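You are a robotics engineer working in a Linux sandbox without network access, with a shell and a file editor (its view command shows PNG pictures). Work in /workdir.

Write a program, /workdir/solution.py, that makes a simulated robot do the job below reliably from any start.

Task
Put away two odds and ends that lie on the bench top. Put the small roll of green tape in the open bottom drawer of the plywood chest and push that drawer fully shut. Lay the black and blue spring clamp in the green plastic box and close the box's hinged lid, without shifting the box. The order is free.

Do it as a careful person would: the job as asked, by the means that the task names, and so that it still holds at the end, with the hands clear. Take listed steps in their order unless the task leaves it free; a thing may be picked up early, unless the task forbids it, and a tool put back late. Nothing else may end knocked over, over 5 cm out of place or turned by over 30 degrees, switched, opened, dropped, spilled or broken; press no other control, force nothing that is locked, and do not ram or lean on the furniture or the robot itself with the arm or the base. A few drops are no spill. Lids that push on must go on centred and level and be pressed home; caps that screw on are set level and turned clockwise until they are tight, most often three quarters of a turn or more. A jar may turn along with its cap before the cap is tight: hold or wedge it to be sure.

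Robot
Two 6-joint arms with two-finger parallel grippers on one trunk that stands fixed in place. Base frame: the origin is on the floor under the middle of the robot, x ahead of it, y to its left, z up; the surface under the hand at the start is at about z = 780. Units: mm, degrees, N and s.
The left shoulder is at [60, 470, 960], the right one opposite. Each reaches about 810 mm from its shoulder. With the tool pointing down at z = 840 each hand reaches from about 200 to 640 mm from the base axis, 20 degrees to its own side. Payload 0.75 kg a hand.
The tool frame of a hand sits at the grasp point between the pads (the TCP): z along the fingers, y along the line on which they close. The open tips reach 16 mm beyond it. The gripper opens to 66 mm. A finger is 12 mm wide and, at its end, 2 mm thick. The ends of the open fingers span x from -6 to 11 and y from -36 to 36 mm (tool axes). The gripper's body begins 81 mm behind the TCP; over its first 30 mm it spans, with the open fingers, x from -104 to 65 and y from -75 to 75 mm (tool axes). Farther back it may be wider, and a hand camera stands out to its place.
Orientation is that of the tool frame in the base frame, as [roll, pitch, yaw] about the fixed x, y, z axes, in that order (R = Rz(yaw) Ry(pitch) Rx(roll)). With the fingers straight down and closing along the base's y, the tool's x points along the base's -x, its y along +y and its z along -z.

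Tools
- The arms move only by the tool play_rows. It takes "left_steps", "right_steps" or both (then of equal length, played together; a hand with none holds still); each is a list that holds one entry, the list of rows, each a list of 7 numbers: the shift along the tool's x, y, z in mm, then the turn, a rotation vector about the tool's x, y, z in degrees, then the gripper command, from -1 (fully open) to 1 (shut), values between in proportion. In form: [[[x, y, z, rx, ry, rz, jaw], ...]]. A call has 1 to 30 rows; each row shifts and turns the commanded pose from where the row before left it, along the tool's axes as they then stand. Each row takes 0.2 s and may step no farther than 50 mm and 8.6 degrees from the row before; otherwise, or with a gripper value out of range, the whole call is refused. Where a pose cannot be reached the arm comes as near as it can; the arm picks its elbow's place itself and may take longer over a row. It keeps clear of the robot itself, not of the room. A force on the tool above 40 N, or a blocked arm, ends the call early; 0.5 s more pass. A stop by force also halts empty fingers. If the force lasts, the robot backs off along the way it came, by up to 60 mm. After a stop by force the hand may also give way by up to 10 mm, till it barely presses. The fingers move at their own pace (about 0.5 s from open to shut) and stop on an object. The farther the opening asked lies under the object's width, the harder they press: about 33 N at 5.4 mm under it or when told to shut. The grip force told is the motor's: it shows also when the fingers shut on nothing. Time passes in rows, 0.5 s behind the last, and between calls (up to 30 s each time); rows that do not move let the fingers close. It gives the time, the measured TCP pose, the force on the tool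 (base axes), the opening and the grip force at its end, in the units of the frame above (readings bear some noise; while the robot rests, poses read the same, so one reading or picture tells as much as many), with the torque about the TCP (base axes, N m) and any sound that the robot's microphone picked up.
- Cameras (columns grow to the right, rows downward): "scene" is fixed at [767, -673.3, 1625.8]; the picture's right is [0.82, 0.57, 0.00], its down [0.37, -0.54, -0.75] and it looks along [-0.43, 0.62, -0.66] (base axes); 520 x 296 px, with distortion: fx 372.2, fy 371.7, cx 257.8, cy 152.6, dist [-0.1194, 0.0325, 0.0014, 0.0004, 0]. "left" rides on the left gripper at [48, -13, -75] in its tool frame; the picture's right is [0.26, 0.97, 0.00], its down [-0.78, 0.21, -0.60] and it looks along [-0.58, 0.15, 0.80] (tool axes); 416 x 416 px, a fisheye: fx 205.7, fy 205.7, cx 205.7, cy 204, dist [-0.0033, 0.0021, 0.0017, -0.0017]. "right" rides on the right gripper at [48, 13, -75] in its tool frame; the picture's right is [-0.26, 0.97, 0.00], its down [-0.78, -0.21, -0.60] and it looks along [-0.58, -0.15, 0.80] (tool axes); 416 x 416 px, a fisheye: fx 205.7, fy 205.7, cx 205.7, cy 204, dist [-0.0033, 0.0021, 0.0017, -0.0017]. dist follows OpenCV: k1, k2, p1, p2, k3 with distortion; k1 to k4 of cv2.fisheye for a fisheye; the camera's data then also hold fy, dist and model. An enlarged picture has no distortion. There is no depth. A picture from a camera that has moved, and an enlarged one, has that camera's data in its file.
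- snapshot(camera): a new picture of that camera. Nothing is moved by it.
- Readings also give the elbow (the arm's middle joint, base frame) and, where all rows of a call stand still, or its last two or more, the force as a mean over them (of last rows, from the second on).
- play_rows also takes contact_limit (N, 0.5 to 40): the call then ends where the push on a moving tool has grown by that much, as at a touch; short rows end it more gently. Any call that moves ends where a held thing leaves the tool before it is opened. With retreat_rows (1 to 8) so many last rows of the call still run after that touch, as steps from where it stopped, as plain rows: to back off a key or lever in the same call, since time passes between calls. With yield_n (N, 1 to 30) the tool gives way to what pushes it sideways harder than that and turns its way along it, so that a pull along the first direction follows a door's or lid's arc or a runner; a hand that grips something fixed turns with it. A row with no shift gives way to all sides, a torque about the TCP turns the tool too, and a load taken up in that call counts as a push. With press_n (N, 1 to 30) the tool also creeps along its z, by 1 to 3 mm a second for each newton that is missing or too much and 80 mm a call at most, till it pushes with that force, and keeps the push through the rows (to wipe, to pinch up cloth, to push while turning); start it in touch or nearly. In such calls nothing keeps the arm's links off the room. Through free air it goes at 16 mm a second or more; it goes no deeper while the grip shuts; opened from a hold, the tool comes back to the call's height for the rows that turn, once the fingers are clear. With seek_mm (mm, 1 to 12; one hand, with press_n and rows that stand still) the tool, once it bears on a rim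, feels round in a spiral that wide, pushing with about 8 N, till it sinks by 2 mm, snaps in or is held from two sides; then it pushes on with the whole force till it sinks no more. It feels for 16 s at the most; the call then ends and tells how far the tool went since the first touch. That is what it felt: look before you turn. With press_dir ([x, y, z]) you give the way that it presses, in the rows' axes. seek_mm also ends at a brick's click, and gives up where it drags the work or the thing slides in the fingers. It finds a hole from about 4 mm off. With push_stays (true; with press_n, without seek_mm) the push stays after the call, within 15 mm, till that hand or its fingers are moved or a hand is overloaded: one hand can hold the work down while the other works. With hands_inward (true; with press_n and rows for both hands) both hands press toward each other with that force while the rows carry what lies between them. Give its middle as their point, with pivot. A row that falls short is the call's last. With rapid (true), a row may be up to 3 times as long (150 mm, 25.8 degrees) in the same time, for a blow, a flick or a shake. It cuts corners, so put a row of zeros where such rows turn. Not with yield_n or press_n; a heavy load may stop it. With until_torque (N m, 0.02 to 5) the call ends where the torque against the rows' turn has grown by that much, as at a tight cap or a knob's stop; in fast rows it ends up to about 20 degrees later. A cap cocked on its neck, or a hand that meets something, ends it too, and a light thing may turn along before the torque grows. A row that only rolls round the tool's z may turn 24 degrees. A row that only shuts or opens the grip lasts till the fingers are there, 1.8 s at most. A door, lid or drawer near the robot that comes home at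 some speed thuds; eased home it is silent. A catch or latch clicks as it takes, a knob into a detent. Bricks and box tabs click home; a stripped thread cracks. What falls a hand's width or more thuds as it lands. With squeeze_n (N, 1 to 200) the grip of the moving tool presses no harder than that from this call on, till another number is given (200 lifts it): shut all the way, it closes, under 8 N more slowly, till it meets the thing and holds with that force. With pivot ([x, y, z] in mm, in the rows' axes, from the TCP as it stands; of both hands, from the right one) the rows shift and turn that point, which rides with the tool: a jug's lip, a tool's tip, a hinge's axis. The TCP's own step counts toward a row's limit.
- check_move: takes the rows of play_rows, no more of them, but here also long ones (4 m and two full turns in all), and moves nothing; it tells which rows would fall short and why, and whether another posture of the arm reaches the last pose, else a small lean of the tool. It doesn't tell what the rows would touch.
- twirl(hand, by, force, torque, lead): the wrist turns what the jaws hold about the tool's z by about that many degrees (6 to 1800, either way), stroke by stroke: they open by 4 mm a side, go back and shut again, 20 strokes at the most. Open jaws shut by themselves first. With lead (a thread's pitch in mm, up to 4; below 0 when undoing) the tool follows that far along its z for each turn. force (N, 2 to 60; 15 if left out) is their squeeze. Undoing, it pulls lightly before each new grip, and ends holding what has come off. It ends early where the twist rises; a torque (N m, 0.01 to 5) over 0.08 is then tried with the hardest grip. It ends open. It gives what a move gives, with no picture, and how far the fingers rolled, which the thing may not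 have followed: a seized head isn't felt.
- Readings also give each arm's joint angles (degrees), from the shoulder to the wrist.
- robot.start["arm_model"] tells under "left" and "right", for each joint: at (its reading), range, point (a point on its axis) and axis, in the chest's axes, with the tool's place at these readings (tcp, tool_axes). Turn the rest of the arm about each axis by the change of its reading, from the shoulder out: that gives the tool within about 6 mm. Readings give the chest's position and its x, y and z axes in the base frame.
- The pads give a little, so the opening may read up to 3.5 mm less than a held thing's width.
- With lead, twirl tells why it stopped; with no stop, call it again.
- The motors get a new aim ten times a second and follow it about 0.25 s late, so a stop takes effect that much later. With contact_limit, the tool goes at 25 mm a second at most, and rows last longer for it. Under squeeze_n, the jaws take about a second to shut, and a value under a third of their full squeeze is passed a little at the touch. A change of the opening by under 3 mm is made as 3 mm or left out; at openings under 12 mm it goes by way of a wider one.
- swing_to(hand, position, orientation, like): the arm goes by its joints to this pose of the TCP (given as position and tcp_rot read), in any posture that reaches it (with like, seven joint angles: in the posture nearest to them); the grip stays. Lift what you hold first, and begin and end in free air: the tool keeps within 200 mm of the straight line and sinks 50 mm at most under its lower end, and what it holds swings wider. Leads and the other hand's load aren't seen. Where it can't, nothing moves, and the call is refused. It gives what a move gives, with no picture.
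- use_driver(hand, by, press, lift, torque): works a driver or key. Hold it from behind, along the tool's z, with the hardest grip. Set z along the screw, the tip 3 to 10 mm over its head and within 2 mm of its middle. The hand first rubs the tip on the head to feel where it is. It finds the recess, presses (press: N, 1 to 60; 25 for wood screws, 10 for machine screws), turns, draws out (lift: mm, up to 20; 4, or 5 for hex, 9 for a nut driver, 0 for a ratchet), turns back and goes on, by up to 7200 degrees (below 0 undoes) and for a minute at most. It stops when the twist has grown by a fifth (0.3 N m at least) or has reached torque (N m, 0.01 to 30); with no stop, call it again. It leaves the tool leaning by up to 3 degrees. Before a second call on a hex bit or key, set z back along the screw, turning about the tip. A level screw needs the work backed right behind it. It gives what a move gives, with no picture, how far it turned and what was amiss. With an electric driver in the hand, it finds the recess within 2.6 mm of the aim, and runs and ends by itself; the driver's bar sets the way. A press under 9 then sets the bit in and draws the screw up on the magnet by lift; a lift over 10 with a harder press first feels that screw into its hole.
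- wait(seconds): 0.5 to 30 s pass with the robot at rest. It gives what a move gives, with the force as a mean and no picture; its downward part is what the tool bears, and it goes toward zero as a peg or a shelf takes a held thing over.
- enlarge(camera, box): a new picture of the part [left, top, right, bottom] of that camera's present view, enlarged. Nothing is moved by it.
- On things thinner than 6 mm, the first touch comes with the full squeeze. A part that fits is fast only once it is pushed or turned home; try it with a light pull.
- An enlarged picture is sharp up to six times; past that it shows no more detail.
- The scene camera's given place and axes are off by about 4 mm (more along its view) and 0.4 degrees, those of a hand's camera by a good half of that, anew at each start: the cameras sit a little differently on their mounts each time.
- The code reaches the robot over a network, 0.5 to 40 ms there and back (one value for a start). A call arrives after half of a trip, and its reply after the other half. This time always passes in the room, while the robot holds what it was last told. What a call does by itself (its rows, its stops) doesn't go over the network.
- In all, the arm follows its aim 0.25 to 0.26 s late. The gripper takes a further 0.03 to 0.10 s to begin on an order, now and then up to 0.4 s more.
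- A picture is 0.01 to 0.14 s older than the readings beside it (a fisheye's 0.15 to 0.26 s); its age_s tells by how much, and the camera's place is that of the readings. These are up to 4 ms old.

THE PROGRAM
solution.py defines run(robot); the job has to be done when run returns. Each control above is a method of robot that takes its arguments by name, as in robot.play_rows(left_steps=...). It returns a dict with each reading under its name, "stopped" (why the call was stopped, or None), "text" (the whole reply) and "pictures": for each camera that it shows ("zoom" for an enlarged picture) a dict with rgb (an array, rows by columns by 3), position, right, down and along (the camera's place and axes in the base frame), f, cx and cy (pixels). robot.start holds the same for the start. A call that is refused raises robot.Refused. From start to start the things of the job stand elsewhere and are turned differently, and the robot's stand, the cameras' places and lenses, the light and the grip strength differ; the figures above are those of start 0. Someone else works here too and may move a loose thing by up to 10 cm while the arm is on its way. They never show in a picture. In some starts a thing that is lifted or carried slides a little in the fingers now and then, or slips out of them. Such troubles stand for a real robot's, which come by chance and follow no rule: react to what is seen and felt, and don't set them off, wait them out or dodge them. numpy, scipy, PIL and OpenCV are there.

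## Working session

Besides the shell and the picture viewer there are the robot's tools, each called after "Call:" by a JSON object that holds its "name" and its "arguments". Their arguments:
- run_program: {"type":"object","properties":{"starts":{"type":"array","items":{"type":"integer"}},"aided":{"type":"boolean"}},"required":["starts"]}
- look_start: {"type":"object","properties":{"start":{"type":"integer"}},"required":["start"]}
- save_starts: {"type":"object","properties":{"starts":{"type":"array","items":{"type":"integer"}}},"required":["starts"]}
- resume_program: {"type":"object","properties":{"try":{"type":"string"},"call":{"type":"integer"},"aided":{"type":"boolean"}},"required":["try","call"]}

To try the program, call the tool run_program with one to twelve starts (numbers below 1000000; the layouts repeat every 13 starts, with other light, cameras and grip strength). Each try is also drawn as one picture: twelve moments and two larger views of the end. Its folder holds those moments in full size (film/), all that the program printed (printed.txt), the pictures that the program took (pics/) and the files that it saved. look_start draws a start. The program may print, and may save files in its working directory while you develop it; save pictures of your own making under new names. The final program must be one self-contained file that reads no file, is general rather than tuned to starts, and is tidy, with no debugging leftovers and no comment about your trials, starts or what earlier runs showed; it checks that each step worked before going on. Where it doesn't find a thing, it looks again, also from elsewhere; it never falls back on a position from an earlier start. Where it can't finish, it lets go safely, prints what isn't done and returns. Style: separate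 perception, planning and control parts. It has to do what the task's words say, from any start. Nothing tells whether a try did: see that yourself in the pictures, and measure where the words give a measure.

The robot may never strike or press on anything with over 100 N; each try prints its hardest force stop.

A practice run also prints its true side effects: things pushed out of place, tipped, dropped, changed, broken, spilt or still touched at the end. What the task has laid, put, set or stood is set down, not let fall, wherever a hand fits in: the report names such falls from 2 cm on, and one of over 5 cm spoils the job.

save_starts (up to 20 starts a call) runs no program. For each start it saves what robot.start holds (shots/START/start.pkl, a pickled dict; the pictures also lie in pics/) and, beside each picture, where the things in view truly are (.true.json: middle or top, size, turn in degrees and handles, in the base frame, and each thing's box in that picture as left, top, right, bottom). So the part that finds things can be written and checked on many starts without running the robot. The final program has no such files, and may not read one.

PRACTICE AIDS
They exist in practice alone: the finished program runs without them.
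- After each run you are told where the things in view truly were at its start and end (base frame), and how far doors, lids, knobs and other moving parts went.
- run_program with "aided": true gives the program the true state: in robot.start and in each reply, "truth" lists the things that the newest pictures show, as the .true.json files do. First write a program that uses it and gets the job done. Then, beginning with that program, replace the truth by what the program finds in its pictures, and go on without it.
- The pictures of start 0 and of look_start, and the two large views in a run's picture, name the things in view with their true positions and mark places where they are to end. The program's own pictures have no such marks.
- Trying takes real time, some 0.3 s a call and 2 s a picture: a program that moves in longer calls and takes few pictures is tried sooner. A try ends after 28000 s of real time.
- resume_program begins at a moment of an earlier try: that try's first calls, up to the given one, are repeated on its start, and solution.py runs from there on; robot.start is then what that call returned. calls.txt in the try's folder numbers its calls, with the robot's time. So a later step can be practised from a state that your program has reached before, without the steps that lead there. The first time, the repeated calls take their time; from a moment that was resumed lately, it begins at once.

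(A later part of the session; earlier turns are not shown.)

```bash
cd /workdir; cat src/g_room.py src/h_plan.py
```

```text
# --------------------------------------------------------------------------
# Planning: free space
# --------------------------------------------------------------------------

MOST_STRETCH = 591.0
AMPLE = 35.0
IDENTITY = np.eye(4)


def surface_points(bounds, spacing=20.0):
    axes = [np.linspace(low, high, int(np.ceil((high - low) / spacing)) + 1) for low, high in bounds]
    grid = np.array(list(itertools.product(*axes)))
    return grid[np.any((grid == np.min(bounds, 1)) | (grid == np.max(bounds, 1)), axis=1)]


def finger_points(opening):
    sections = np.concatenate([finger_corners(opening, side) for side in (1, -1)], axis=1)
    return np.vstack([np.linspace(a, b, 3, endpoint=False).reshape(-1, 3) for a, b in zip(sections, sections[1:])])


def box_distance(points, halves):
    """Signed distance from boxes about the origin; the coordinates run along the second last axis."""
    beyond = np.abs(points) - halves
    return np.sqrt(np.sum(np.maximum(beyond, 0) ** 2, -2)) + np.minimum(beyond.max(-2), 0)


def softest(margins):
    """A smooth minimum that stops caring about margins beyond an ample one."""
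    margins = np.stack(np.broadcast_arrays(*margins, AMPLE - 5))
    least = margins.min(0)
    return least - 4 * np.log(np.exp((least - margins) / 4).sum(0))


LINK_POINTS = [np.vstack([surface_points(bounds) for bounds in boxes]) for boxes in LINK_BOXES]
OUTLINES = {"tape": TAPE[0].corners[::2], "clamp": np.vstack([solid.corners[::4] for solid in CLAMP])}


class Room:
    """The boxes that an arm has to keep clear of; joints may override a lid's angle or a drawer's opening."""

    def __init__(self, world, without=None, **joints):
        boxes = [("floor", IDENTITY, ((0, 1500), (-1500, 1500), (0, world.bench))),
                 ("robot", IDENTITY, ((-300, 180), (-620, 620), (0, 835)))]
        boxes += [("robot", IDENTITY, ((-30, 150), (y - 75, y + 75), (835, 1010))) for y in (470, -470)]
        for name in set(world.base) - {without}:
            frame = world.frame(name)
            joint = joints.get(name, world.joint(name))
            moving = {"box": lid_frame(frame, joint), "chest": drawer_frame(frame, joint)}.get(name)
            boxes += [(tag, moving if moves else frame, bounds) for tag, moves, bounds in HULLS[name]]
        boxes += self._unknown(world)
        self.tags = np.array([tag for tag, _, _ in boxes])
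        self.backs = np.array([inverse(frame @ pose(np.mean(bounds, 1))) for _, frame, bounds in boxes], np.float32)
        self.halves = np.array([np.diff(bounds) / 2 for _, _, bounds in boxes], np.float32)

    @staticmethod
    def _unknown(world):
        """Heights kept free over the parts of the bench where other things may stand."""
        tall = (0, world.bench + 230)
        if not (world.knows("chest") and world.knows("box")):
            back = 1400 if world.knows("chest") else 560
            return [("clutter", IDENTITY, ((230, 1500), (-1500, 1500), tall)),
                    ("clutter", IDENTITY, ((back, 1500), (-1500, 1500), (0, 1500)))]
        ys = [world.frame(name)[1, 3] for name in world.base]
        chest_y = world.frame("chest")[1, 3]
        sides = (-1500, min(*ys, chest_y - 250) - 165), (max(*ys, chest_y + 250) + 165, 1500)
        return [("clutter", IDENTITY, ((230, 1500), side, tall)) for side in sides]

    def distance(self, frames, points, touchable=()):
        """For each frame, the least distance of the points that it carries from the boxes."""
        kept = ~np.isin(self.tags, touchable)
        halves, points = self.halves[kept], points.astype(np.float32)
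        local = self.backs[kept, :3] @ frames.reshape(-1, 1, 4, 4).astype(np.float32)
        middle = (points.min(0) + points.max(0)) / 2
        gaps = box_distance(local[..., :3] @ middle[:, None] + local[..., 3:], halves)[..., 0]
        gaps -= np.linalg.norm(points - middle, axis=1).max()
        i, j = np.nonzero(gaps < AMPLE + 10)
        gaps[i, j] = box_distance(local[i, j, :, :3] @ points.T + local[i, j, :, 3:], halves[j]).min(-1)
        return gaps.min(1).reshape(frames.shape[:-2])

    def visible(self, eyes, targets):
        """For each eye and each target, whether the line between them is free."""
        solid = ~np.isin(self.tags, ("floor", "clutter", "item"))
        backs, halves = self.backs[solid, :3], self.halves[solid, :, 0]
        start = (np.einsum("bij,nj->nbi", backs[..., :3], eyes) + backs[..., 3])[:, None]
        span = np.einsum("bij,tj->tbi", backs[..., :3], targets) + backs[..., 3] - start + 1e-6
        a, b = (-halves - start) / span, (halves - start) / span
        enter, leave = np.minimum(a, b).max(-1), np.maximum(a, b).min(-1)
        return ~np.any((enter < leave) & (enter < 0.97) & (leave > 0), -1)


def best_of(merit, ranges, random, rough=None, tries=400, rounds=9):
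    """The values within their ranges that an evolution search finds best; rough is a cheap first sieve."""
    low, high = np.transpose(ranges).astype(float)
    draws = random.uniform(low, high, (15 * tries if rough else tries, len(low)))
    if rough:
        draws = draws[np.argsort(-np.minimum(rough(draws), 8.0), kind="stable")[:tries]]
    values = merit(draws)
    for spread in np.geomspace(0.25, 0.02, rounds):
        best = np.argsort(-values)[:10 + tries // 100]
        parents, a, b = draws[random.choice(best, (3, tries // 3))]
        changes = spread * (high - low) * random.standard_normal(parents.shape) * (random.random(parents.shape) < 0.4)
        children = parents + np.where(random.random((len(parents), 1)) < 0.7, changes, 0.7 * (a - b) + 0.2 * changes)
        children = np.clip(children, low, high)
        draws, values = np.vstack([draws[best], children]), np.concatenate([values[best], merit(children)])
    return draws[values.argmax()]


class Mover:
    """An arm in a room, with its fingers at some opening and perhaps a load (points in the tool's frame)."""

    def __init__(self, kinematics, room, opening, random, load=None):
        self.kinematics, self.room, self.random = kinematics, room, random
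        self.fingers = finger_points(opening) if load is None else np.vstack([finger_points(opening), load])

    def posture_margin(self, tools):
        """How far the poses stay from the arm's limits, its full stretch and its straight wrist."""
        _, shoulder, elbow, forearm, bend, roll = np.moveaxis(self.kinematics.joints(tools), -1, 0)
        stretch = self.kinematics.stretch(tools)
        return np.min([1.2 * (MOST_STRETCH - stretch), stretch - 190, 2 * (68 - shoulder), 2 * (shoulder + 80), 172 - elbow,
                       1.5 * (bend - 11), 1.5 * (124 - bend), 168 - np.abs(forearm), 168 - np.abs(roll)], axis=0)

    def clearance(self, q, touchable=()):
        """The arm's least distance from the room; the fingers and their load may meet what is touchable."""
        frames = self.kinematics.links(q)
        gaps = [self.room.distance(frame, points) for frame, points in zip(frames, LINK_POINTS)]
        return np.min([*gaps, self.room.distance(frames[3], self.fingers, touchable)], axis=0)

    def margin(self, tools, touchable=()):
        return np.minimum(self.posture_margin(tools), self.clearance(self.kinematics.joints(tools), touchable))

    def way_up(self, tool, height):
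        """Tool poses that climb from a tight place till the TCP is at that height."""
        way, step = [tool], np.array([0.0, 0.0, 14.0, 0.0, 0.0, 0.0])
        while way[-1][2, 3] < height and len(way) < 30:
            steps = step * [0.7, 0.7, 0, 0.7, 0.7, 0.7] + [0, 0, 13, 0, 0, 0]
            steps = steps + self.random.standard_normal((200, 6)) * [4, 4, 2, 1.8, 1.8, 1.8]
            tools = self._stepped(way[-1], steps)
            merit = softest([self.posture_margin(tools), self.clearance(self.kinematics.joints(tools), ("floor",))])
            merit += 0.1 * steps[:, 2] - np.square(steps) @ [0.004, 0.004, 0, 0.02, 0.02, 0.02]
            step = steps[np.argsort(-merit)[:8]].mean(0)
            way.append(self._stepped(way[-1], step))
        return np.array(way)

    @staticmethod
    def _stepped(tool, steps):
        return poses(tool[:3, 3] + steps[..., :3], Rotation.from_rotvec(steps[..., 3:], degrees=True).as_matrix() @ tool[:3, :3])

    def route(self, start, goal):
        """Joint waypoints from start to goal, and by how much they miss the clearance wanted on the way."""
        ends = self.clearance(np.array([start, goal])) - 2
        places = self.kinematics.tool([start, goal])[:, :3, 3]

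        def lack(paths):
            q = np.concatenate([np.linspace(paths[:, k], paths[:, k + 1], 36 // (paths.shape[1] + 1), axis=1)[:, 1:]
                                for k in range(paths.shape[1] - 1)], axis=1)
            gone = np.linalg.norm(self.kinematics.tool(q)[..., None, :3, 3] - places, axis=-1)
            wanted = np.minimum(AMPLE - 5, np.min(ends + 0.25 * gone, -1))
            return np.maximum(wanted - self.clearance(q), 0).max(1)

        def through(offsets):
            vias = np.linspace(start, goal, offsets.shape[1] // 6 + 2)[1:-1] + offsets.reshape(len(offsets), -1, 6)
            vias = np.clip(vias, (-170, -80, 42, -165, 20, -165), (170, 60, 160, 165, 120, 165))
            return np.concatenate([np.tile(start, (len(vias), 1, 1)), vias, np.tile(goal, (len(vias), 1, 1))], axis=1)

        def merit(offsets):
            paths = through(offsets)
            return -lack(paths) - 0.04 * np.linalg.norm(np.diff(paths, axis=1) * [2, 2, 1.5, 0.6, 1, 0.4], axis=2).sum(1)

        path = np.array([[start, goal]])
        for count in (1, 2):
            if lack(path)[0] > 4:
                ranges = [(-25, 25), (-50, 10), (-25, 40), (-30, 30), (-35, 35), (-50, 50)] * count
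                other = through(best_of(merit, ranges, self.random, tries=90, rounds=7)[None])
                path = min(path, other, key=lambda p: lack(p)[0])
        return path[0], lack(path)[0]


# --------------------------------------------------------------------------
# Planning: grasps, places to set things down, pushes and looks
# --------------------------------------------------------------------------

DOWNWARD = np.diag([1.0, -1.0, -1.0])
# Finger openings for taking a thing and for letting it go, and the widths that mean it is held.
APPROACH_OPENING = {"tape": 36.0, "clamp": FULL_OPENING}
RELEASE_OPENING = {"tape": 27.0, "clamp": 64.0}
HELD_WIDTHS = {"tape": (7.0, 24.0), "clamp": (38.0, 60.0)}
# Ranges of a grasp's values: where round the thing, tilt along the pads, lean across them, side.
GRASP_RANGES = {"tape": [(-180, 180), (-18, 18), (-6, 6), (-1, 1)], "clamp": [(0, 0), (-32, 32), (-6, 6), (-1, 2)]}
TIP_GAP, HOVER, SAFE_MARGIN, LID_DOWN = 5.0, 55.0, 8.0, 12.0
RELAY_AREA = (220, 540), (-260, 260)
CAMERA_PLACE, CAMERA_GAZE = np.array([48.0, 0.0, -75.0]), unit([-0.27, 0.0, 0.96])

Plan = collections.namedtuple("Plan", "margin merit hand poses")


def leaning(yaw, tilt_x, tilt_y):
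    """Rotations that turn about the upright and then lean about the level axes."""
    return about(0, tilt_x) @ about(1, tilt_y) @ about(2, yaw)


def grasps(name, values):
    """Tool poses in the thing's frame, and what speaks against each.

    The tape is pinched by its wall, the clamp across both arms between the pivot and the jaws."""
    tilt, lean, side = values.T
    if name == "tape":
        point, yaw = np.outer(np.where(side > 0, 23, -23), [0, 1, 0]) + 12 * UP, 0.0
        cost = 0.012 * tilt ** 2 + 0.1 * lean ** 2
    else:
        point, yaw = np.array([22.0, 0.0, 12.0]), 180.0 * (side < 0)
        cost = 0.005 * tilt ** 2 + 0.12 * lean ** 2 + 6 * (side < 0)
    rotations = about(2, yaw) @ about(0, lean) @ about(1, tilt) @ DOWNWARD
    tips = finger_points(APPROACH_OPENING[name])[:8] - TIP
    depth = (12 + (rotations[:, 2] @ tips.T).min(1) - TIP_GAP) / -rotations[:, 2, 2]
    return poses(point + depth[:, None] * rotations[..., 2] - rotations @ TIP, rotations), cost


def resting(name, places, rotations):
    """Frames in which the thing's lowest point comes to the height of the places."""
    lowest = (rotations[:, 2] @ OUTLINES[name].T).min(1)
    return poses(places - lowest[:, None] * UP, rotations)


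class InDrawer:
    """Places for the tape on the bare part of the drawer's floor."""

    def __init__(self, world, floor_map):
        self.frame, self.floor_map = drawer_frame(world.frame("chest"), world.joint("chest")), floor_map
        self.holder, self.clear_height = "chest", world.bench + DRAWER_TOP + 55
        self.ranges = [(DRAWER_INNER_FRONT + 60, world.joint("chest") - 60), (-70, 70), (-180, 180), (-18, 18), (-18, 18)]

    def rests(self, values):
        x, y, yaw, tilt_x, tilt_y = values.T
        frames = resting("tape", np.stack([x, y, np.full_like(x, DRAWER_FLOOR)], 1), leaning(yaw, tilt_x, tilt_y))
        return self.frame @ frames, self.floor_map.room_at(x, y) - TAPE_RADIUS, 0.012 * (tilt_x ** 2 + tilt_y ** 2)


class InBox:
    """Places for the clamp lengthwise on the box's floor."""

    def __init__(self, world):
        self.frame = world.frame("box")
        self.holder, self.clear_height = "box", world.bench + 115
        self.ranges = [(-9, 9), (-6, 6), (-1, 1), (-9, 9), (-6, 6)]

    def rests(self, values):
        x, y, way, tilt_x, tilt_y = values.T
        rotations = leaning(180.0 * (way < 0), tilt_x, tilt_y)
        places = np.stack([x, y, np.full_like(x, BOX_FLOOR)], 1) - rotations @ CLAMP_MIDDLE
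        cost = 0.05 * tilt_x ** 2 + 0.15 * tilt_y ** 2 + 0.04 * (x ** 2 + y ** 2)
        return self.frame @ resting("clamp", places, rotations), np.full_like(x, AMPLE), cost


class OnBench:
    """Bare places in front of the chest from which a hand can take a thing on."""

    def __init__(self, world, name, taker, floor_map):
        self.name, self.taker, self.floor_map = name, world.kinematics[taker], floor_map
        self.room, self.bench = Room(world, without=name), world.bench
        self.holder, self.clear_height = None, world.bench + 85
        self.ranges = [*RELAY_AREA, (-180, 180), (-4, 4), (-4, 4)]

    def rests(self, values):
        x, y, yaw, tilt_x, tilt_y = values.T
        places = np.stack([x, y, np.full_like(x, self.bench)], 1)
        frames = resting(self.name, places, leaning(yaw, tilt_x, tilt_y))
        outline = OUTLINES[self.name] @ np.swapaxes(frames[:, :3, :3], 1, 2) + frames[:, None, :3, 3]
        bare = self.floor_map.room_at(outline[..., 0], outline[..., 1]).min(1)
        elbow_room = self.room.distance(poses(places, np.eye(3)), np.outer([30, 110], UP), ("floor",)) - 55
        away = places + 215 * UP - self.taker.shoulder
        leaned = 35 if self.name == "tape" else 70 * np.abs(np.sum(unit(away) * frames[:, :3, 0], 1))
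        reach = 0.5 * (MOST_STRETCH - 15 + leaned - np.linalg.norm(away, axis=1))
        return frames, np.min([bare, elbow_room, reach], axis=0), 0.15 * (tilt_x ** 2 + tilt_y ** 2)


def raised(tools, heights):
    """The poses lifted by each of the heights, along a new last axis of the array of poses."""
    return tools[..., None, :, :] + np.multiply.outer(heights, pose(UP) - IDENTITY)


class Planner:
    """Chooses hands and poses from what the world holds."""

    def __init__(self, world):
        self.world = world
        self.random = np.random.default_rng(1)

    def mover(self, hand, opening, without=None, loaded=True, **joints):
        load = None
        if loaded and hand in self.world.held:
            name, grasp = self.world.held[hand]
            load = apply(inverse(grasp), OUTLINES[name])
        return Mover(self.world.kinematics[hand], Room(self.world, without, **joints), opening, self.random, load)

    def _best(self, hand, ranges, judge, rough, **effort):
        """The plan for the best values; judge gives margins, costs and poses for rows of values."""
        def merit(values):
            margins, cost, _ = judge(values)
            margin = softest(margins)
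            return margin - cost - 2.5 * np.maximum(SAFE_MARGIN + 2 - margin, 0)

        plans = []
        while len(plans) < 3 and not any(plan.margin > SAFE_MARGIN or plan.margin < -15 for plan in plans):
            best = best_of(merit, ranges, self.random, rough, **effort)[None]
            margins, _, found = judge(best)
            plans.append(Plan(float(np.min(margins)), float(merit(best)[0]), hand, found[0]))
        return max(plans, key=lambda plan: plan.merit)

    def transfer(self, hand, name, goal, taking=True):
        """The tool's pose for taking a thing, that pose in the thing's frame, and a resting frame in the goal.

        Without taking, or with the thing in the hand already, only the setting down has to fit."""
        held = self.world.held.get(hand)
        taker = self.mover(hand, APPROACH_OPENING[name], name, loaded=False)
        leaving = self.mover(hand, RELEASE_OPENING[name], name, loaded=False)

        def stances(values):
            grips, cost = (np.tile(held[1], (len(values), 1, 1)), 0.0) if held else grasps(name, values[:, 1:4])
            frames, room, rest_cost = goal.rests(values[:, 4:])
            takes, tools = grips, [(leaving, raised(frames @ grips, [0, 35]))]
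            if taking and not held:
                takes = self.world.frame(name) @ poses(np.zeros(3), about(2, values[:, 0])) @ grips
                tools.append((taker, raised(takes, [0, HOVER])))
            return np.stack([takes, grips, frames], 1), tools, room, cost + rest_cost

        def rough(values):
            _, tools, room, _ = stances(values)
            return np.min([room] + [mover.posture_margin(t).min(1) for mover, t in tools], axis=0)

        def judge(values):
            found, tools, room, cost = stances(values)
            margins = [room, leaving.room.distance(found[:, 2], OUTLINES[name], ("floor",)) + 3]
            for mover, t in tools:
                margins += [mover.posture_margin(t).min(1), mover.clearance(mover.kinematics.joints(t), ("floor",)).min(1)]
            return margins, cost, found

        return self._best(hand, GRASP_RANGES[name] + goal.ranges, judge, rough, tries=1200, rounds=14)

    def _stroke(self, hand, ranges, stances, movers, touchable):
        """The best row of poses, one for each mover; from the second on the fingers may meet what is touchable."""
        def rough(values):
            return movers[0].posture_margin(stances(values)[0]).min(1)

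        def judge(values):
            tools, cost = stances(values)
            q = movers[0].kinematics.joints(tools)
            gaps = [mover.clearance(q[:, k], touchable if k else ()) for k, mover in enumerate(movers)]
            smooth = 60 - np.abs(np.diff(q, axis=1)).max((1, 2))
            return [movers[0].posture_margin(tools).min(1), smooth, gaps[0] + 5, np.min(gaps[1:], axis=0)], cost, tools

        return self._best(hand, ranges, judge, rough, tries=300, rounds=10)

    def drawer_push(self, hand):
        """Poses that bring the shut fingers' tips before the drawer's front and on to the chest's face."""
        chest, opening = self.world.frame("chest"), self.world.joint("chest")
        openings = np.append(opening + 28, np.linspace(opening, 0, 6))
        share = np.append(0, np.linspace(0, 1, 6))

        def stances(values):
            y, z = values.T[:2, :, None]
            pitch, yaw, roll = (a[:, None] + share * (b - a)[:, None] for a, b in zip(values.T[2:5], values.T[5:8]))
            rotations = about(2, yaw) @ about(1, pitch + 90) @ about(2, roll)
            tips = np.stack(np.broadcast_arrays(-openings, y, z), -1)
            tools = chest @ poses(tips - rotations @ TIP, rotations)
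            cost = 0.003 * (pitch ** 2 + yaw ** 2)[:, -1] + 0.002 * (pitch ** 2 + yaw ** 2)[:, 0]
            cost += 0.002 * (roll[:, -1] - roll[:, 0]) ** 2 + 0.0003 * (z[:, 0] - 165) ** 2
            return tools, cost + 0.15 * np.maximum(self.world.kinematics[hand].stretch(tools[:, -1]) - 520, 0)

        turns = [(-5, 62), (-50, 50), (-180, 180)]
        movers = [self.mover(hand, 0.0, chest=min(o, opening)) for o in openings]
        return self._stroke(hand, [(-108, 108), (90, DRAWER_TOP - 22)] + 2 * turns, stances, movers, ("face",))

    def lid_push(self, hand):
        """Poses that set the shut fingers' tips behind the lid and lead them along its arc."""
        box, angle = self.world.frame("box"), self.world.joint("box")
        angles = np.append(angle + 14, np.linspace(angle, min(angle, LID_DOWN), 6))
        share = np.append(0, np.linspace(0, 1, 6))
        lids = np.array([lid_frame(box, a) for a in angles])

        def stances(values):
            x, tilt_x, tilt_y, yaw = (a[:, None] + share * b[:, None] for a, b in zip(values.T[:4], values.T[4:]))
            rotations = leaning(yaw, tilt_x, tilt_y) @ DOWNWARD
            tips = lids[:, :3, :3] @ [0, -LID_PRESS, LID_DEPTH] + lids[:, :3, 3] + x[..., None] * box[:3, 0]
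            cost = np.mean(0.005 * (tilt_x ** 2 + tilt_y ** 2) + 0.001 * x ** 2, 1) + 0.002 * np.sum(values[:, 4:] ** 2, 1)
            return poses(tips - rotations @ TIP, rotations), cost

        ranges = [(-65, 65), (-45, 45), (-45, 45), (-180, 180), (0, 0), (-40, 40), (-40, 40), (-45, 45)]
        movers = [self.mover(hand, 0.0, box=min(a, angle)) for a in angles]
        return self._stroke(hand, ranges, stances, movers, ("lid",))

    def lid_press(self, hand, near):
        """Poses that set the shut fingers' tips above, and then on, the front of the lowered lid."""
        lid, kinematics = lid_frame(self.world.frame("box"), 0), self.world.kinematics[hand]

        def stances(values):
            x, tilt_x, tilt_y, yaw = values.T
            rotations = leaning(yaw, tilt_x, tilt_y) @ DOWNWARD
            tips = apply(lid, np.outer(x, [1, 0, 0]) + [0, -LID_PRESS, LID_DEPTH])
            tools = raised(poses(tips - rotations @ TIP, rotations), [45, 0])
            cost = 0.015 * (tilt_x ** 2 + tilt_y ** 2) + 0.01 * x ** 2 + 0.03 * np.abs(kinematics.joints(tools[:, 0]) - near).max(1)
            return tools, cost + 0.15 * np.maximum(kinematics.stretch(tools[:, -1]) - 500, 0)

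        ranges = [(-25, 25), (-35, 35), (-35, 35), (-180, 180)]
        return self._stroke(hand, ranges, stances, 2 * [self.mover(hand, 0.0, box=0)], ("lid",))

    def viewpoint(self, hand, targets, near, distance=260.0):
        """A pose in free air, not far from the joints near, from which the hand's camera sees the targets."""
        mover = self.mover(hand, FULL_OPENING)
        middle = np.mean(targets, axis=0)
        to_gaze = turn(np.degrees(np.cross(CAMERA_GAZE, UP)))

        def stances(values):
            tilt_x, tilt_y, yaw, reach, aside_x, aside_y = values.T
            sight = leaning(yaw, tilt_x, tilt_y) @ DOWNWARD
            rotations = sight @ leaning(0.0, aside_x, aside_y) @ to_gaze
            eyes = middle - reach[:, None] * sight[..., 2]
            return poses(eyes - rotations @ CAMERA_PLACE, rotations), eyes

        def judge(values):
            tools, eyes = stances(values)
            q = mover.kinematics.joints(tools)
            ahead = np.einsum("nti,ni->nt", unit(targets - eyes[:, None]), tools[:, :3, :3] @ CAMERA_GAZE)
            seen = mover.room.visible(eyes, targets) * np.clip((ahead - 0.75) / 0.15, 0, 1)
            cost = 60 * (1 - seen.mean(1)) + 0.04 * np.abs(values[:, 3] - distance) + 0.04 * np.abs(q - near).max(1)
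            return [mover.posture_margin(tools) + 8, mover.clearance(q) - 10], cost + 0.08 * np.hypot(*values.T[:2]), tools

        ranges = [(-60, 60), (-60, 60), (-180, 180), (distance - 60, distance + 260), (-22, 22), (-22, 22)]
        return self._best(hand, ranges, judge, lambda values: mover.posture_margin(stances(values)[0]), tries=300)
```

```bash
cd /workdir; cat src/i_control.py; cat dev/z_dev.py dev/views.py dev/build.sh
```

```text
# --------------------------------------------------------------------------
# Control
# --------------------------------------------------------------------------

BRISK, CALM, GENTLE = 28.0, 12.0, 7.0  # mm a row
JOINT_STIFFNESS = np.array([43.0, 265.0, 227.0, 10.4, 37.0, 10.4])  # N m a radian
PARKED = np.array([0.0, -20.0, 92.0, 0.0, 100.0, 0.0])


class Setback(Exception):
    """A step didn't go as planned and has to begin again, with a fresh look at the thing in doubt."""

    def __init__(self, reason, doubt=None):
        super().__init__(reason)
        self.doubt = doubt


class Rig:
    """The robot with its newest readings and the sounds that it has heard."""

    def __init__(self, robot):
        self.robot, self.readings, self.sounds = robot, dict(robot.start), []

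    def call(self, tool, **arguments):
        try:
            reply = getattr(self.robot, tool)(**arguments)
        except self.robot.Refused as refusal:
            raise Setback(f"the robot refused a call ({refusal})") from None
        self.readings.update(reply)
        self.sounds += re.findall(r"heard: (.*)", reply["text"])
        return reply

    def heard(self, sound):
        return any(sound in text for text in self.sounds)


class Arm:
    """Moves one arm along true joint angles, making up for its joints' offsets, sag and friction.

    A joint rests anywhere within a band round its sagged aim; slack is where, from -1 to 1."""

    def __init__(self, rig, world, name):
        self.rig, self.world, self.name = rig, world, name
        self.kinematics = world.kinematics[name]
        self.opening = FULL_OPENING
        self.slack = np.zeros(6)
        self.goal = self.read
        self.aim = self._aim_for(self.goal, self.slack)

    @property
    def read(self):
        readings = self.rig.readings
        rotation = Rotation.from_euler("xyz", readings[self.name + "_tcp_rot"], degrees=True).as_matrix()
        return self.kinematics.joints(pose(readings[self.name + "_position"], rotation))

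    @property
    def joints(self):
        return self.read + self.world.offsets(self.name)

    @property
    def tool(self):
        return self.kinematics.tool(self.joints)

    @property
    def width(self):
        return self.rig.readings[self.name + "_grip_width"]

    @property
    def force(self):
        return np.array(self.rig.readings[self.name + "_force"], float)

    def _sag_and_band(self, q):
        forearm = self.kinematics.links(q)[0]
        lever = np.linalg.norm((forearm[:3, 3] - self.kinematics.shoulder)[:2]) / 500
        sag = np.array([0, 1.9 * lever, 0.55 * np.linalg.norm(forearm[:2, 0]), 0, 0, 0])
        return sag, np.array([0.1, max(0.24 + 0.74 * lever, 0.4), 0.27, 0.12, 0.16, 0.15])

    def _aim_for(self, q, slack):
        sag, band = self._sag_and_band(q)
        return q - sag + band * slack

    def _anchor(self):
        """Bring the estimate of the aim in line with where the free arm has come to rest."""
        self.goal = self.read
        sag, band = self._sag_and_band(self.goal)
        self.slack = np.where(np.abs(self.slack) == 1, self.slack, np.clip((self.aim + sag - self.goal) / band, -1, 1))
        self.aim = self._aim_for(self.goal, self.slack)

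    def _paced(self, waypoints, pace):
        """Joint angles row by row along the waypoints, easing in and out."""
        dense = np.vstack([waypoints[:1]] + [np.linspace(a, b, 13)[1:] for a, b in zip(waypoints, waypoints[1:])])
        shifts = np.linalg.norm(np.diff(self.kinematics.tool(dense)[:, :3, 3], axis=0), axis=1)
        gone = np.append(0, np.cumsum(np.maximum(shifts, 4 * np.linalg.norm(np.diff(dense, axis=0), axis=1)) + 1e-6))
        share = np.linspace(0, 1, int(gone[-1] / pace) + 3)[1:]
        marks = gone[-1] * (share - 0.08 * np.sin(2 * np.pi * share))
        return np.stack([np.interp(marks, gone, column) for column in dense.T], 1)

    def _rows_to(self, aim):
        """Rows from the present aim to a new one, with the aim after each."""
        for count in itertools.count(1):
            aims = np.linspace(self.aim, aim, count + 1)
            tools = self.kinematics.tool(aims)
            steps = np.linalg.inv(tools[:-1]) @ tools[1:]
            shifts, turns = steps[:, :3, 3], turn_vector(steps[:, :3, :3])
            if np.linalg.norm(shifts, axis=1).max() < 48 and np.linalg.norm(turns, axis=1).max() < 8.3:
                self.aim = aim
                return np.hstack([shifts, turns]).tolist()

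    def _play(self, rows, **options):
        """Play rows; gives the reason if the robot stopped early."""
        jaw = 1 - 2 * self.opening / FULL_OPENING
        for first in range(0, len(rows), 30):
            steps = [[row + [jaw] for row in rows[first:first + 30]]]
            stopped = self.rig.call("play_rows", **{self.name + "_steps": steps}, **options)["stopped"]
            if stopped:
                self.aim = self.goal = self.read
                self.slack = np.zeros(6)
                return stopped
        return None

    def follow(self, waypoints, pace, touching=False):
        """Go through joint waypoints; touching keeps the aim although the arm may be held back."""
        rows = []
        for q in self._paced(np.vstack([self.goal, np.asarray(waypoints) - self.world.offsets(self.name)]), pace):
            self.slack = np.clip(self.slack + (q - self.goal) / 0.06, -1, 1)
            self.goal = q
            rows += self._rows_to(self._aim_for(q, self.slack))
        stopped = self._play(rows + [[0.0] * 6])
        if stopped:
            raise Setback(f"the {self.name} arm was stopped ({stopped})")
        if not touching:
            self._anchor()

    def slide(self, tools, pace, touching=False):
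        """Go through tool poses on straight lines."""
        way = [self.kinematics.tool(self.goal + self.world.offsets(self.name))]
        for tool in tools:
            start, swing = way[-1], turn_vector(way[-1][:3, :3].T @ tool[:3, :3])
            for share in np.linspace(0, 1, int(np.linalg.norm((tool - start)[:3, 3]) / 15) + 2)[1:]:
                way.append(pose(start[:3, 3] + share * (tool - start)[:3, 3], start[:3, :3] @ turn(share * swing)))
        self.follow(self.kinematics.joints(np.array(way[1:])), pace, touching)

    def miss(self, tool):
        return tool[:3, 3] - self.tool[:3, 3]

    def settle(self, tool, within=2.0, most=12.0):
        """Correct what is left of a move; a large rest means that something is in the way."""
        for _ in range(2):
            miss = np.linalg.norm(self.miss(tool))
            if miss > most:
                raise Setback(f"something holds the {self.name} hand back")
            if miss > within:
                self.slide([tool], 2.0)

    def feel(self, direction, limit):
        """Creep 30 mm on in a direction; tells whether the push grew by the limit on the way."""
        start = self.kinematics.tool(self.aim)
        aims = self.kinematics.joints(np.array([shifted(start, k * direction) for k in range(1, 31)]))
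        stopped = self._play([row for aim in aims for row in self._rows_to(aim)], contact_limit=float(limit))
        self.goal = self.read
        return stopped is not None

    def press(self, force):
        """Lean on what the tips touch with about this force (base axes); gives the reason of a stop."""
        q = self.read
        tips = self.kinematics.tool(q + np.vstack([np.zeros(6), 0.01 * np.eye(6)])) @ np.append(TIP, 1)
        torques = (tips[1:, :3] - tips[0, :3]) @ force / np.radians(0.01) / 1000
        aim = self._aim_for(q, np.clip(torques / 0.2, -1, 1)) + np.degrees(torques / JOINT_STIFFNESS)
        rows = [row for step in np.linspace(self.aim, aim, 4)[1:] for row in self._rows_to(step)]
        self.goal = q
        return self._play(rows)

    def set_opening(self, opening):
        self.opening = opening
        self._play([[0.0] * 6])




# ---- development logging (not part of the final program)
import pickle, traceback, time as _time
_LOG = open("log.txt", "w"); _DATA = dict(calls=[], views=[])
np.set_printoptions(precision=1, suppress=True, linewidth=220)
_JOB = [None]
def _log(*a):
    t = _JOB[0].rig.readings.get("time") if _JOB[0] else 0
    print(f"[{len(_DATA['calls'])} {t:.0f}s]", *a, file=_LOG, flush=True)
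def _truth_frames(T):
    T = {t["name"]: t for t in T}; out = {}
    if 'green box' in T and 'top' in T['green box']: b = T['green box']; out['box'] = level_pose(*b['top'][:2], 780, b['yaw'])
    if 'spare insulating tape' in T: t = T['spare insulating tape']; out['tape'] = level_pose(*t['centre'][:2], t['centre'][2] - 9, 0)
    if 'spring clamp' in T: c = T['spring clamp']; out['clamp'] = level_pose(*c['centre'][:2], c['centre'][2] - 12, c.get('yaw', 0)) @ pose((8, -22.5, 0))
    return out
def _state(w):
    s = ""
    for n in w.base:
        F = w.frame(n); s += f" {n[:2]}({F[0,3]:.0f},{F[1,3]:.0f},{F[2,3]:.0f}" + (f",{yaw_of(F[:3,0]):.0f}d" if n != "tape" else "") + (f",j{w.joint(n):.1f}" if n in FLOORS else "") + ")"
    return s
def _wrap(cls, name, after=None, before=None):
    f = getattr(cls, name)
    def g(self, *a, **k):
        if before: before(self, *a, **k)
        r = f(self, *a, **k)
        if after: after(self, r, *a, **k)
        return r
    setattr(cls, name, g)
def _call_after(rig, r, tool, **k):
    keep = {a: b for a, b in r.items() if a != "pictures"}
    arms = {h: (a.aim.copy(), a.goal.copy(), a.slack.copy()) for h, a in _JOB[0].arms.items()} if _JOB[0] else {}
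    _DATA["calls"].append((tool, k, keep, arms))
    snd = re.findall(r"heard: .*", r["text"])
    if r.get("stopped") or snd: _log("  !!", (r.get("stopped") or "")[:110], snd)
_wrap(Rig, "call", _call_after)
def _view_after(job, v, camera, picture):
    v.number = len(_DATA["views"]); w = job.world
    _DATA["views"].append(dict(camera=camera, picture=picture, postures=v.postures, world=(w.mean.copy(), w.cov.copy(), dict(w.base), dict(w.held)), truth=job.rig.readings.get("truth"), call=len(_DATA["calls"])))
_wrap(Job, "_view", _view_after)
def _obs_after(w, r, view, names=None):
    if _JOB[0] and w is _JOB[0].world: _log(f" obs v{view.number} {view.camera}", {k[:2]: round(float(x), 2) for k, x in r.items()}, _state(w))
_wrap(World, "observe", _obs_after)
_old = {}
def _held_after(w, r, view):
    d = inverse(_old["g"]) @ w.held[view.camera][1]; d = inverse(inverse(_old["g"])) @ inverse(w.held[view.camera][1])
    _log(f" held v{view.number}", r, d[:3, 3], turn_vector(d[:3, :3]))
_wrap(World, "observe_held", _held_after, lambda w, view: _old.update(g=w.held[view.camera][1]))
_find = find
def find(w, view, name):
    r = _find(w, view, name); _log(f" find v{view.number}", name, r, _state(w)); return r
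def _plan_after(tag):
    def f(p, r, *a, **k):
        T = r.poses if r.poses.ndim == 2 else r.poses[2] @ r.poses[1] if tag == "transfer" else r.poses[-1]
        if r.margin > -12: _log(f" plan {tag} {r.hand} margin {r.margin:.0f} merit {r.merit:.0f} at", T[:3, 3].round(), f"tilt {np.degrees(np.arccos(-T[2,2])):.0f}", type(a[2]).__name__ if tag == "transfer" else "", k or "")
    return f
for _n in ("transfer", "drawer_push", "lid_push", "lid_press", "viewpoint"): _wrap(Planner, _n, _plan_after(_n))
_wrap(Mover, "route", lambda m, r, a, b: (len(r[0]) > 2 or r[1] > 2) and _log(f" route vias {len(r[0]) - 2} lack {r[1]:.0f}"))
_follow = Arm.follow
def _follow_logged(arm, waypoints, pace, touching=False, **k):
    try: return _follow(arm, waypoints, pace, touching, **k)
    finally:
        T = arm.kinematics.tool(np.asarray(waypoints)[-1])
        _log(f"  {arm.name[0]} to", T[:3, 3].round(), "miss", arm.miss(T), "F", arm.force.round(), f"w{arm.width:.1f} d{arm.kinematics.stretch(arm.kinematics.tool(arm.read)):.0f}", "T" if touching else "")
Arm.follow = _follow_logged
_wrap(Arm, "press", lambda a, r, f, **k: _log("  press", f, "at", a.tool[:3, 3], "F", a.force, r))
_wrap(Arm, "feel", lambda a, r, d, l: _log("  feel", round(l), r, "at", a.tool[:3, 3], "F", a.force))
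_wrap(Arm, "set_opening", lambda a, r, o: _log("  opening", o, "->", a.width))
for _n in ("take", "set_down", "shut_drawer", "shut_lid", "locate", "withdraw", "survey", "recover", "tip_lid", "press_lid"):
    if hasattr(Job, _n): _wrap(Job, _n, None, (lambda n: lambda j, *a, **k: _log(n.upper(), *[x for x in a if isinstance(x, str)]))(_n))
_wrap(Job, "__init__", lambda j, r, robot: _JOB.__setitem__(0, j))
_sb = Setback.__init__
def _sb_init(self, *a): _sb(self, *a); _log("SETBACK", a[0][:100]); _DATA.setdefault("setbacks", []).append(a[0][:60])
Setback.__init__ = _sb_init
_run = run
def run(robot):
    _DATA["start"] = {k: v for k, v in robot.start.items() if k != "pictures"}; t = _time.process_time()
    try: _run(robot)
    except Exception: _log(traceback.format_exc()); print("EXC", traceback.format_exc()[-300:])
    w = _JOB[0].world
    _log("END cpu", round(_time.process_time() - t), "offsets", w.offsets("left"), w.offsets("right"), "bench", round(w.bench, 1))
    if _DATA.get("setbacks"): print(_DATA["setbacks"])
    pickle.dump(_DATA, open("log.pkl", "wb"))
from env import *
# usage: views.py run scale ncols view numbers...   (overlay of the world as it stood after that view)
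def load_run(run):
    D=pickle.load(open(f'/workdir/runs/{run}/log.pkl','rb')); K={h:Kinematics(D['start'],h) for h in HANDS}
    return D,K
def restore(D,K,n):
    e=D['views'][n]; w=World(K); w.mean,w.cov,w.base,w.held=[copy.deepcopy(x) for x in e['world']]
    return w,View(e['camera'],e['picture'],e['postures'])
if __name__=='__main__':
    D,K=load_run(sys.argv[1]); ims=[]; sc=float(sys.argv[2])
    for n in (map(int,sys.argv[4:]) if sys.argv[4:] else range(3,len(D['views']))):
        w,v=restore(D,K,n)
        if w.held and v.camera in w.held:
            w.observe_held(v); nm,g=w.held.pop(v.camera); w.put(nm,K[v.camera].tool(v.postures[v.camera][0]+w.offsets(v.camera))@inverse(g),spread=np.zeros(7))
        w.observe(v)
        k=sc*416/max(v.size); im=draw(w,v,k); cv2.putText(im,str(n),(4,18),0,.6,(0,255,255),2); ims.append(im)
    tile(ims,int(sys.argv[3]))
#!/bin/sh
cd /workdir; cat src/*.py > solution.py
[ "$1" = dev ] && cat dev/z_dev.py >> solution.py
python -c "import ast;ast.parse(open('/workdir/solution.py').read())" && wc -l solution.py
```

```bash
cd /workdir; cat src/j_job.py
```

```text
# --------------------------------------------------------------------------
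# The job
# --------------------------------------------------------------------------

def grid_on(frame, xs, ys, z):
    return apply(frame, list(itertools.product(xs, ys, [z])))


class Worker:
    """Looking about and getting about, with both arms."""

    def __init__(self, robot):
        self.rig = Rig(robot)
        self.world = World({hand: Kinematics(robot.start, hand) for hand in HANDS})
        self.planner = Planner(self.world)
        self.arms = {hand: Arm(self.rig, self.world, hand) for hand in HANDS}
        self.first_views = [self._view(camera, robot.start["pictures"][camera]) for camera in ("scene", *HANDS)]

    def _view(self, camera, picture):
        return View(camera, picture, {hand: (arm.read, arm.width) for hand, arm in self.arms.items()})

    def view(self, camera):
        return self._view(camera, self.rig.call("snapshot", camera=camera)["pictures"][camera])

    def zoom(self, place, size):
        """An enlarged view from the scene camera of about that size round a place, if it is in view."""
        scene = self.first_views[0]
        middle, half = scene.project(place), size / 2 * scene.focal[0] / np.linalg.norm(place - scene.eye)
        box = np.clip([middle - half, middle + half], 0, scene.size).astype(int)
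        if np.min(box[1] - box[0]) > half:
            return self._view("scene", self.rig.call("enlarge", camera="scene", box=box.ravel().tolist())["pictures"]["zoom"])
        return None

    def look_at(self, targets, distance=260.0):
        """Bring a hand's camera to bear on the targets and take a picture."""
        plan = self.choose(lambda hand: self.planner.viewpoint(hand, targets, self.arms[hand].joints, distance))
        if plan.margin < 0:
            return None
        if plan.hand not in self.world.held:
            self.arms[plan.hand].opening = FULL_OPENING
        self.travel(plan.hand, plan.poses)
        return self.view(plan.hand)

    def look_into_drawer(self):
        opening = self.world.joint("chest")
        drawer = drawer_frame(self.world.frame("chest"), opening)
        return self.look_at(grid_on(drawer, np.linspace(80, opening - 50, 3), (-70, 0, 70), DRAWER_FLOOR + 5), 330)

    def landmarks(self, name):
        """Points that a camera should see to make out a thing."""
        frame, joint = self.world.frame(name), self.world.joint(name)
        if name == "box":
            return np.vstack([grid_on(frame, (-112, 112), (-76, 76), 50), grid_on(lid_frame(frame, joint), (-112, 112), [-150], 12)])
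        if name == "chest":
            return grid_on(drawer_frame(frame, joint), [-3], (-135, 0, 135), DRAWER_TOP + 3)
        return grid_on(frame, (-25, 25), (-25, 25), 20) if name == "tape" else grid_on(frame, (-75, 60), (-35, 35), 25)

    def sighted(self, view, name):
        """Take in a view; tells whether the thing shows, where it was or elsewhere."""
        if view is None:
            return False
        if self.world.observe(view).get(name, 0.0) >= GOOD_SUPPORT or find(self.world, view, name):
            return True
        return name == "tape" and self.world.knows("chest") and tape_in_drawer(self.world, view)

    def search_views(self, name):
        """Ever more views in which a thing may show: first of where it was, then of the whole bench."""
        places = [np.array([380.0, y, self.world.bench]) for y in (0, 280, -280)]
        if self.world.knows(name):
            places.sort(key=lambda place: np.linalg.norm(place - self.world.frame(name)[:3, 3]))
            yield self.look_at(self.landmarks(name))
        yield self.view("scene")
        for place in places:
            yield self.zoom(place, 420)
        if name == "tape" and self.world.knows("chest") and self.world.joint("chest") > 150:
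            yield self.look_into_drawer()
        for place in places:
            yield self.look_at(grid_on(pose(place), (-110, 0, 110), (-150, 0, 150), 25), 340)

    def locate(self, name):
        if not any(self.sighted(view, name) for view in self.search_views(name)):
            if name not in FLOORS:
                self.world.forget(name)
            raise Setback(f"the {name} can't be seen")

    def confirm(self, view, name, planned):
        """The motion of a thing from the frame that a plan took for it; a large one calls for a new plan."""
        if not self.sighted(view, name):
            raise Setback(f"the {name} isn't where it was", name)
        now = self.world.frame(name)
        if name == "tape":
            now = pose(now[:3, 3], planned[:3, :3])
        motion = now @ inverse(planned)
        if np.linalg.norm((now - planned)[:3, 3]) > 22 or np.linalg.norm(turn_vector(motion[:3, :3])) > 7:
            raise Setback(f"the {name} has been moved")
        return motion

    def survey(self):
        for view in self.first_views:
            self.world.observe(view)
            for name in THINGS:
                if not self.world.knows(name):
                    find(self.world, view, name)

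    def is_parked(self, hand):
        return np.abs(self.arms[hand].joints - PARKED)[:3].max() < 12

    def choose(self, plan_for):
        """The better of the hands' plans; while a hand holds something, it alone moves."""
        return max(map(plan_for, self.world.held or HANDS), key=lambda plan: plan.merit - 3 * self.is_parked(plan.hand))

    def mover(self, hand):
        return self.planner.mover(hand, max(self.arms[hand].opening, self.arms[hand].width))

    def go(self, hand, joints):
        arm = self.arms[hand]
        path, lack = self.mover(hand).route(arm.joints, joints)
        if lack > 22:
            raise Setback(f"the {hand} arm has no free way")
        arm.follow(path[1:], 0.75 * BRISK if hand in self.world.held else BRISK)

    def park(self, hand):
        if not self.is_parked(hand):
            self.go(hand, PARKED)

    def travel(self, hand, tool):
        self.park("right" if hand == "left" else "left")
        self.go(hand, self.world.kinematics[hand].joints(tool))

    def withdraw(self, hand):
        """Climb out of whatever tight place the hand is in."""
        arm, mover = self.arms[hand], self.mover(hand)
        if mover.clearance(arm.joints) < 15:
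            in_drawer = self.world.knows("chest") and self.world.within("chest", arm.tool[:3, 3])
            height = max(arm.tool[2, 3] + 50, in_drawer * (self.world.bench + DRAWER_TOP + 55))
            arm.slide(mover.way_up(arm.tool, height)[1:], GENTLE)


class Job(Worker):
    """The two chores: a thing goes into its holder, which is then shut."""

    def __init__(self, robot):
        super().__init__(robot)
        self.drawer_floor = None
        self.shut = set()
        self.in_hand = {}  # hand: what its fingers have been set round or on

    def check_hold(self, hand):
        """Note it, and raise a setback, if the hand has lost what it held."""
        name, grasp = self.world.held[hand]
        if not HELD_WIDTHS[name][0] < self.arms[hand].width < HELD_WIDTHS[name][1]:
            del self.world.held[hand]
            self.world.put(name, self.world.lying(name, self.arms[hand].tool @ inverse(grasp)))
            raise Setback(f"the {name} isn't in the hand", name)

    def take(self, name, plan):
        arm, (tool, grasp, _), planned = self.arms[plan.hand], plan.poses, self.world.frame(name)
        arm.opening = APPROACH_OPENING[name]
        self.travel(plan.hand, shifted(tool, HOVER * UP))
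        tool = self.confirm(self.view(plan.hand), name, planned) @ tool
        arm.slide([shifted(tool, 40 * UP), shifted(tool, 26 * UP)], GENTLE)
        arm.settle(shifted(tool, 26 * UP), 2.5)
        arm.slide([tool], GENTLE)
        arm.settle(tool, 2.5, 8.0)
        self.world.held[plan.hand] = name, grasp @ inverse(tool) @ arm.tool
        self.world.forget(name)
        arm.set_opening(0.0)
        self.check_hold(plan.hand)
        arm.slide([shifted(tool, HOVER * UP)], CALM)
        self.check_hold(plan.hand)

    def set_down(self, hand, goal):
        """Set the held thing down in the goal; tells whether it fits there as it sits in the hand."""
        arm, (name, _) = self.arms[hand], self.world.held[hand]
        self.world.observe_held(self.view(hand))
        plan = self.planner.transfer(hand, name, goal)
        if plan.margin < 1:
            return False
        _, grasp, rest = plan.poses
        planned = self.world.frame(goal.holder) if goal.holder else None
        way = self.planner.mover(hand, RELEASE_OPENING[name]).way_up(rest @ grasp, goal.clear_height)
        self.travel(hand, way[-1])
        self.check_hold(hand)
        view = self.view(hand)
        self.world.observe_held(view)
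        if np.abs(apply(inverse(grasp), OUTLINES[name]) - apply(inverse(self.world.held[hand][1]), OUTLINES[name])).max() > 6:
            raise Setback(f"the {name} has slid in the fingers")
        if goal.holder:
            way = self.confirm(view, goal.holder, planned) @ way
        arm.settle(way[-1], 4.0, 40.0)
        arm.slide(way[-2:0:-1], GENTLE)
        self.check_hold(hand)
        arm.settle(way[1], 3.0)
        arm.slide(way[:1], GENTLE)
        self.check_hold(hand)
        self.world.put(name, self.world.lying(name, arm.tool @ inverse(self.world.held.pop(hand)[1])))
        arm.set_opening(RELEASE_OPENING[name])
        arm.slide(way[1:], GENTLE)
        if goal.holder == "chest" or not self.sighted(self.view(hand), name):
            self.locate(name)
        return True

    def goal_in(self, holder):
        if holder == "box":
            return InBox(self.world)
        if self.drawer_floor is None:
            view = self.look_into_drawer()
            if not self.sighted(view, "chest"):
                raise Setback("the inside of the drawer can't be seen", "chest")
            opening = self.world.joint("chest")
            floor = shifted(drawer_frame(self.world.frame("chest"), opening), DRAWER_FLOOR * UP)
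            self.drawer_floor = FloorMap(self.world, view, floor, (DRAWER_INNER_FRONT, opening), (-112, 112), (0.1, 8))
        return InDrawer(self.world, self.drawer_floor)

    def goal_on_bench(self, name, taker):
        view = self.look_at(grid_on(pose(self.world.bench * UP), (280, 400), (-130, 0, 130), 5), 360) or self.view("scene")
        self.world.observe(view)
        return OnBench(self.world, name, taker, FloorMap(self.world, view, pose(self.world.bench * UP), *RELAY_AREA, (0.4, 1.6)))

    def carry(self, name, holder):
        """One leg of a thing's way: into its holder, or to a place from which that can be done."""
        goal = self.goal_in(holder)
        if not self.world.held:
            plan = self.choose(lambda hand: self.planner.transfer(hand, name, goal))
            if plan.margin < 5:
                taker = self.choose(lambda hand: self.planner.transfer(hand, name, goal, taking=False))
                bench = self.goal_on_bench(name, taker.hand)
                relay = self.choose(lambda hand: self.planner.transfer(hand, name, bench))
                plan = self.choose(lambda hand: self.planner.transfer(hand, name, goal))
                if min(relay.margin, taker.margin) > plan.margin + 3:
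                    plan, goal = relay, bench
            if plan.margin < 1:
                raise Setback(f"the {name} is out of reach", name)
            self.take(name, plan)
        hand, = self.world.held
        if not self.set_down(hand, goal):
            self.put_back(hand)

    def put_back(self, hand):
        if not self.set_down(hand, self.goal_on_bench(self.world.held[hand][0], hand)):
            raise Setback("there's no room to set things down")

    def stowed(self, name, holder):
        if not self.world.knows(name) or not self.world.contains(holder, name):
            return False
        corners = apply(inverse(self.world.frame(holder)) @ self.world.frame(name), OUTLINES[name])
        return holder == "chest" or np.all(np.abs(corners[:, :2]) < (104, 68))

    def shut_drawer(self):
        plan = self.choose(self.planner.drawer_push)
        if plan.margin < 1:
            raise Setback("the drawer's front is out of reach", "chest")
        arm, tools, chest = self.arms[plan.hand], plan.poses, self.world.frame("chest")
        inward = chest[:3, 0]
        arm.opening = 0.0
        self.travel(plan.hand, tools[0])
        arm.settle(tools[0], 5.0, 40.0)
        self.world.forget("tape")
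        try:
            arm.slide([*(tool for tool in tools[1:] if (tools[-1] - tool)[:3, 3] @ inward > 20),
                       shifted(tools[-1], -12 * inward)], CALM, touching=True)
            arm.feel(inward, np.clip(32 - np.linalg.norm(arm.force), 8, 20))
            if arm.miss(tools[-1]) @ inward > 3:
                arm.feel(inward, 40)
        finally:
            gap = arm.miss(tools[-1]) @ inward
            self.world.set_joint("chest", max(gap, 0), 4)
            arm.slide([shifted(arm.tool, -45 * inward)], CALM)
        if gap > 7:
            raise Setback("the drawer hasn't gone home", "chest")

    def tip_lid(self):
        plan = self.choose(self.planner.lid_push)
        if plan.margin < 1:
            raise Setback("the lid is out of reach", "box")
        arm, tools, planned = self.arms[plan.hand], plan.poses, self.world.frame("box")
        arm.opening = 0.0
        self.travel(plan.hand, shifted(tools[0], 50 * UP))
        tools = self.confirm(self.view(plan.hand), "box", planned) @ tools
        arm.slide(tools[:1], CALM)
        arm.slide([*tools[1:], shifted(tools[-1], 25 * UP)], GENTLE)
        self.world.set_joint("box", 3, 4)

    def press_lid(self):
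        plan = self.choose(lambda hand: self.planner.lid_press(hand, self.arms[hand].joints))
        if plan.margin < 1:
            raise Setback("the lid is out of reach", "box")
        arm, (above, on), planned = self.arms[plan.hand], plan.poses, self.world.frame("box")
        arm.opening = 0.0
        self.travel(plan.hand, above)
        on = self.confirm(self.view(plan.hand), "box", planned) @ on
        if self.world.joint("box") > LID_DOWN:
            raise Setback("the lid hasn't come down", "box")
        arm.slide([shifted(on, 14 * UP)], GENTLE)
        arm.settle(shifted(on, 14 * UP), 3.0)
        arm.slide([shifted(on, 2 * UP)], 3.0, touching=True)
        for force in (3, 6, 9, 12, 16, 20, 24, 28):
            if self.rig.heard("click") or arm.press(-force * UP):
                break
        arm.slide([above], GENTLE)
        if not self.rig.heard("click"):
            raise Setback("the lid hasn't clicked shut", "box")

    def shut_lid(self):
        self.rig.sounds.clear()
        if self.world.joint("box") > LID_DOWN:
            self.tip_lid()
        self.world.forget("clamp")
        self.press_lid()

    def recover(self, doubt):
        """After a setback: let go of what isn't held properly, get clear and look again."""
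        for hand, arm in self.arms.items():
            if hand in self.world.held:
                try:
                    self.check_hold(hand)
                except Setback as loss:
                    doubt = loss.doubt
            if hand not in self.world.held and arm.opening == 0 and doubt in APPROACH_OPENING:
                arm.set_opening(min(max(arm.width + 12, RELEASE_OPENING[doubt]), FULL_OPENING))
            self.withdraw(hand)
        if doubt:
            self.locate(doubt)

    def advance(self, name, holder):
        """Do the next step of a chore."""
        for needed in THINGS:
            in_hand = any(needed == held for held, _ in self.world.held.values())
            if needed in (name, *FLOORS) and not (self.world.knows(needed) or in_hand or needed in self.inside):
                self.locate(needed)
        if name in self.inside or self.stowed(name, holder):
            self.inside.add(name)
            (self.shut_drawer if holder == "chest" else self.shut_lid)()
            self.shut.add(holder)
        else:
            self.carry(name, holder)

    def do(self):
        self.inside = set()
        self.survey()
        reasons = {}
        for name, holder in 2 * CHORES:
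            setback = None
            for _ in range(7):
                if holder in self.shut:
                    break
                try:
                    last, setback = setback, None
                    if last:
                        self.recover(last.doubt)
                    self.advance(name, holder)
                except Setback as error:
                    setback = reasons[name] = error
        for hand in HANDS:
            self.withdraw(hand)
            self.park(hand)


CHORES = (("tape", "chest"), ("clamp", "box"))


def run(robot):
    Job(robot).do()
```

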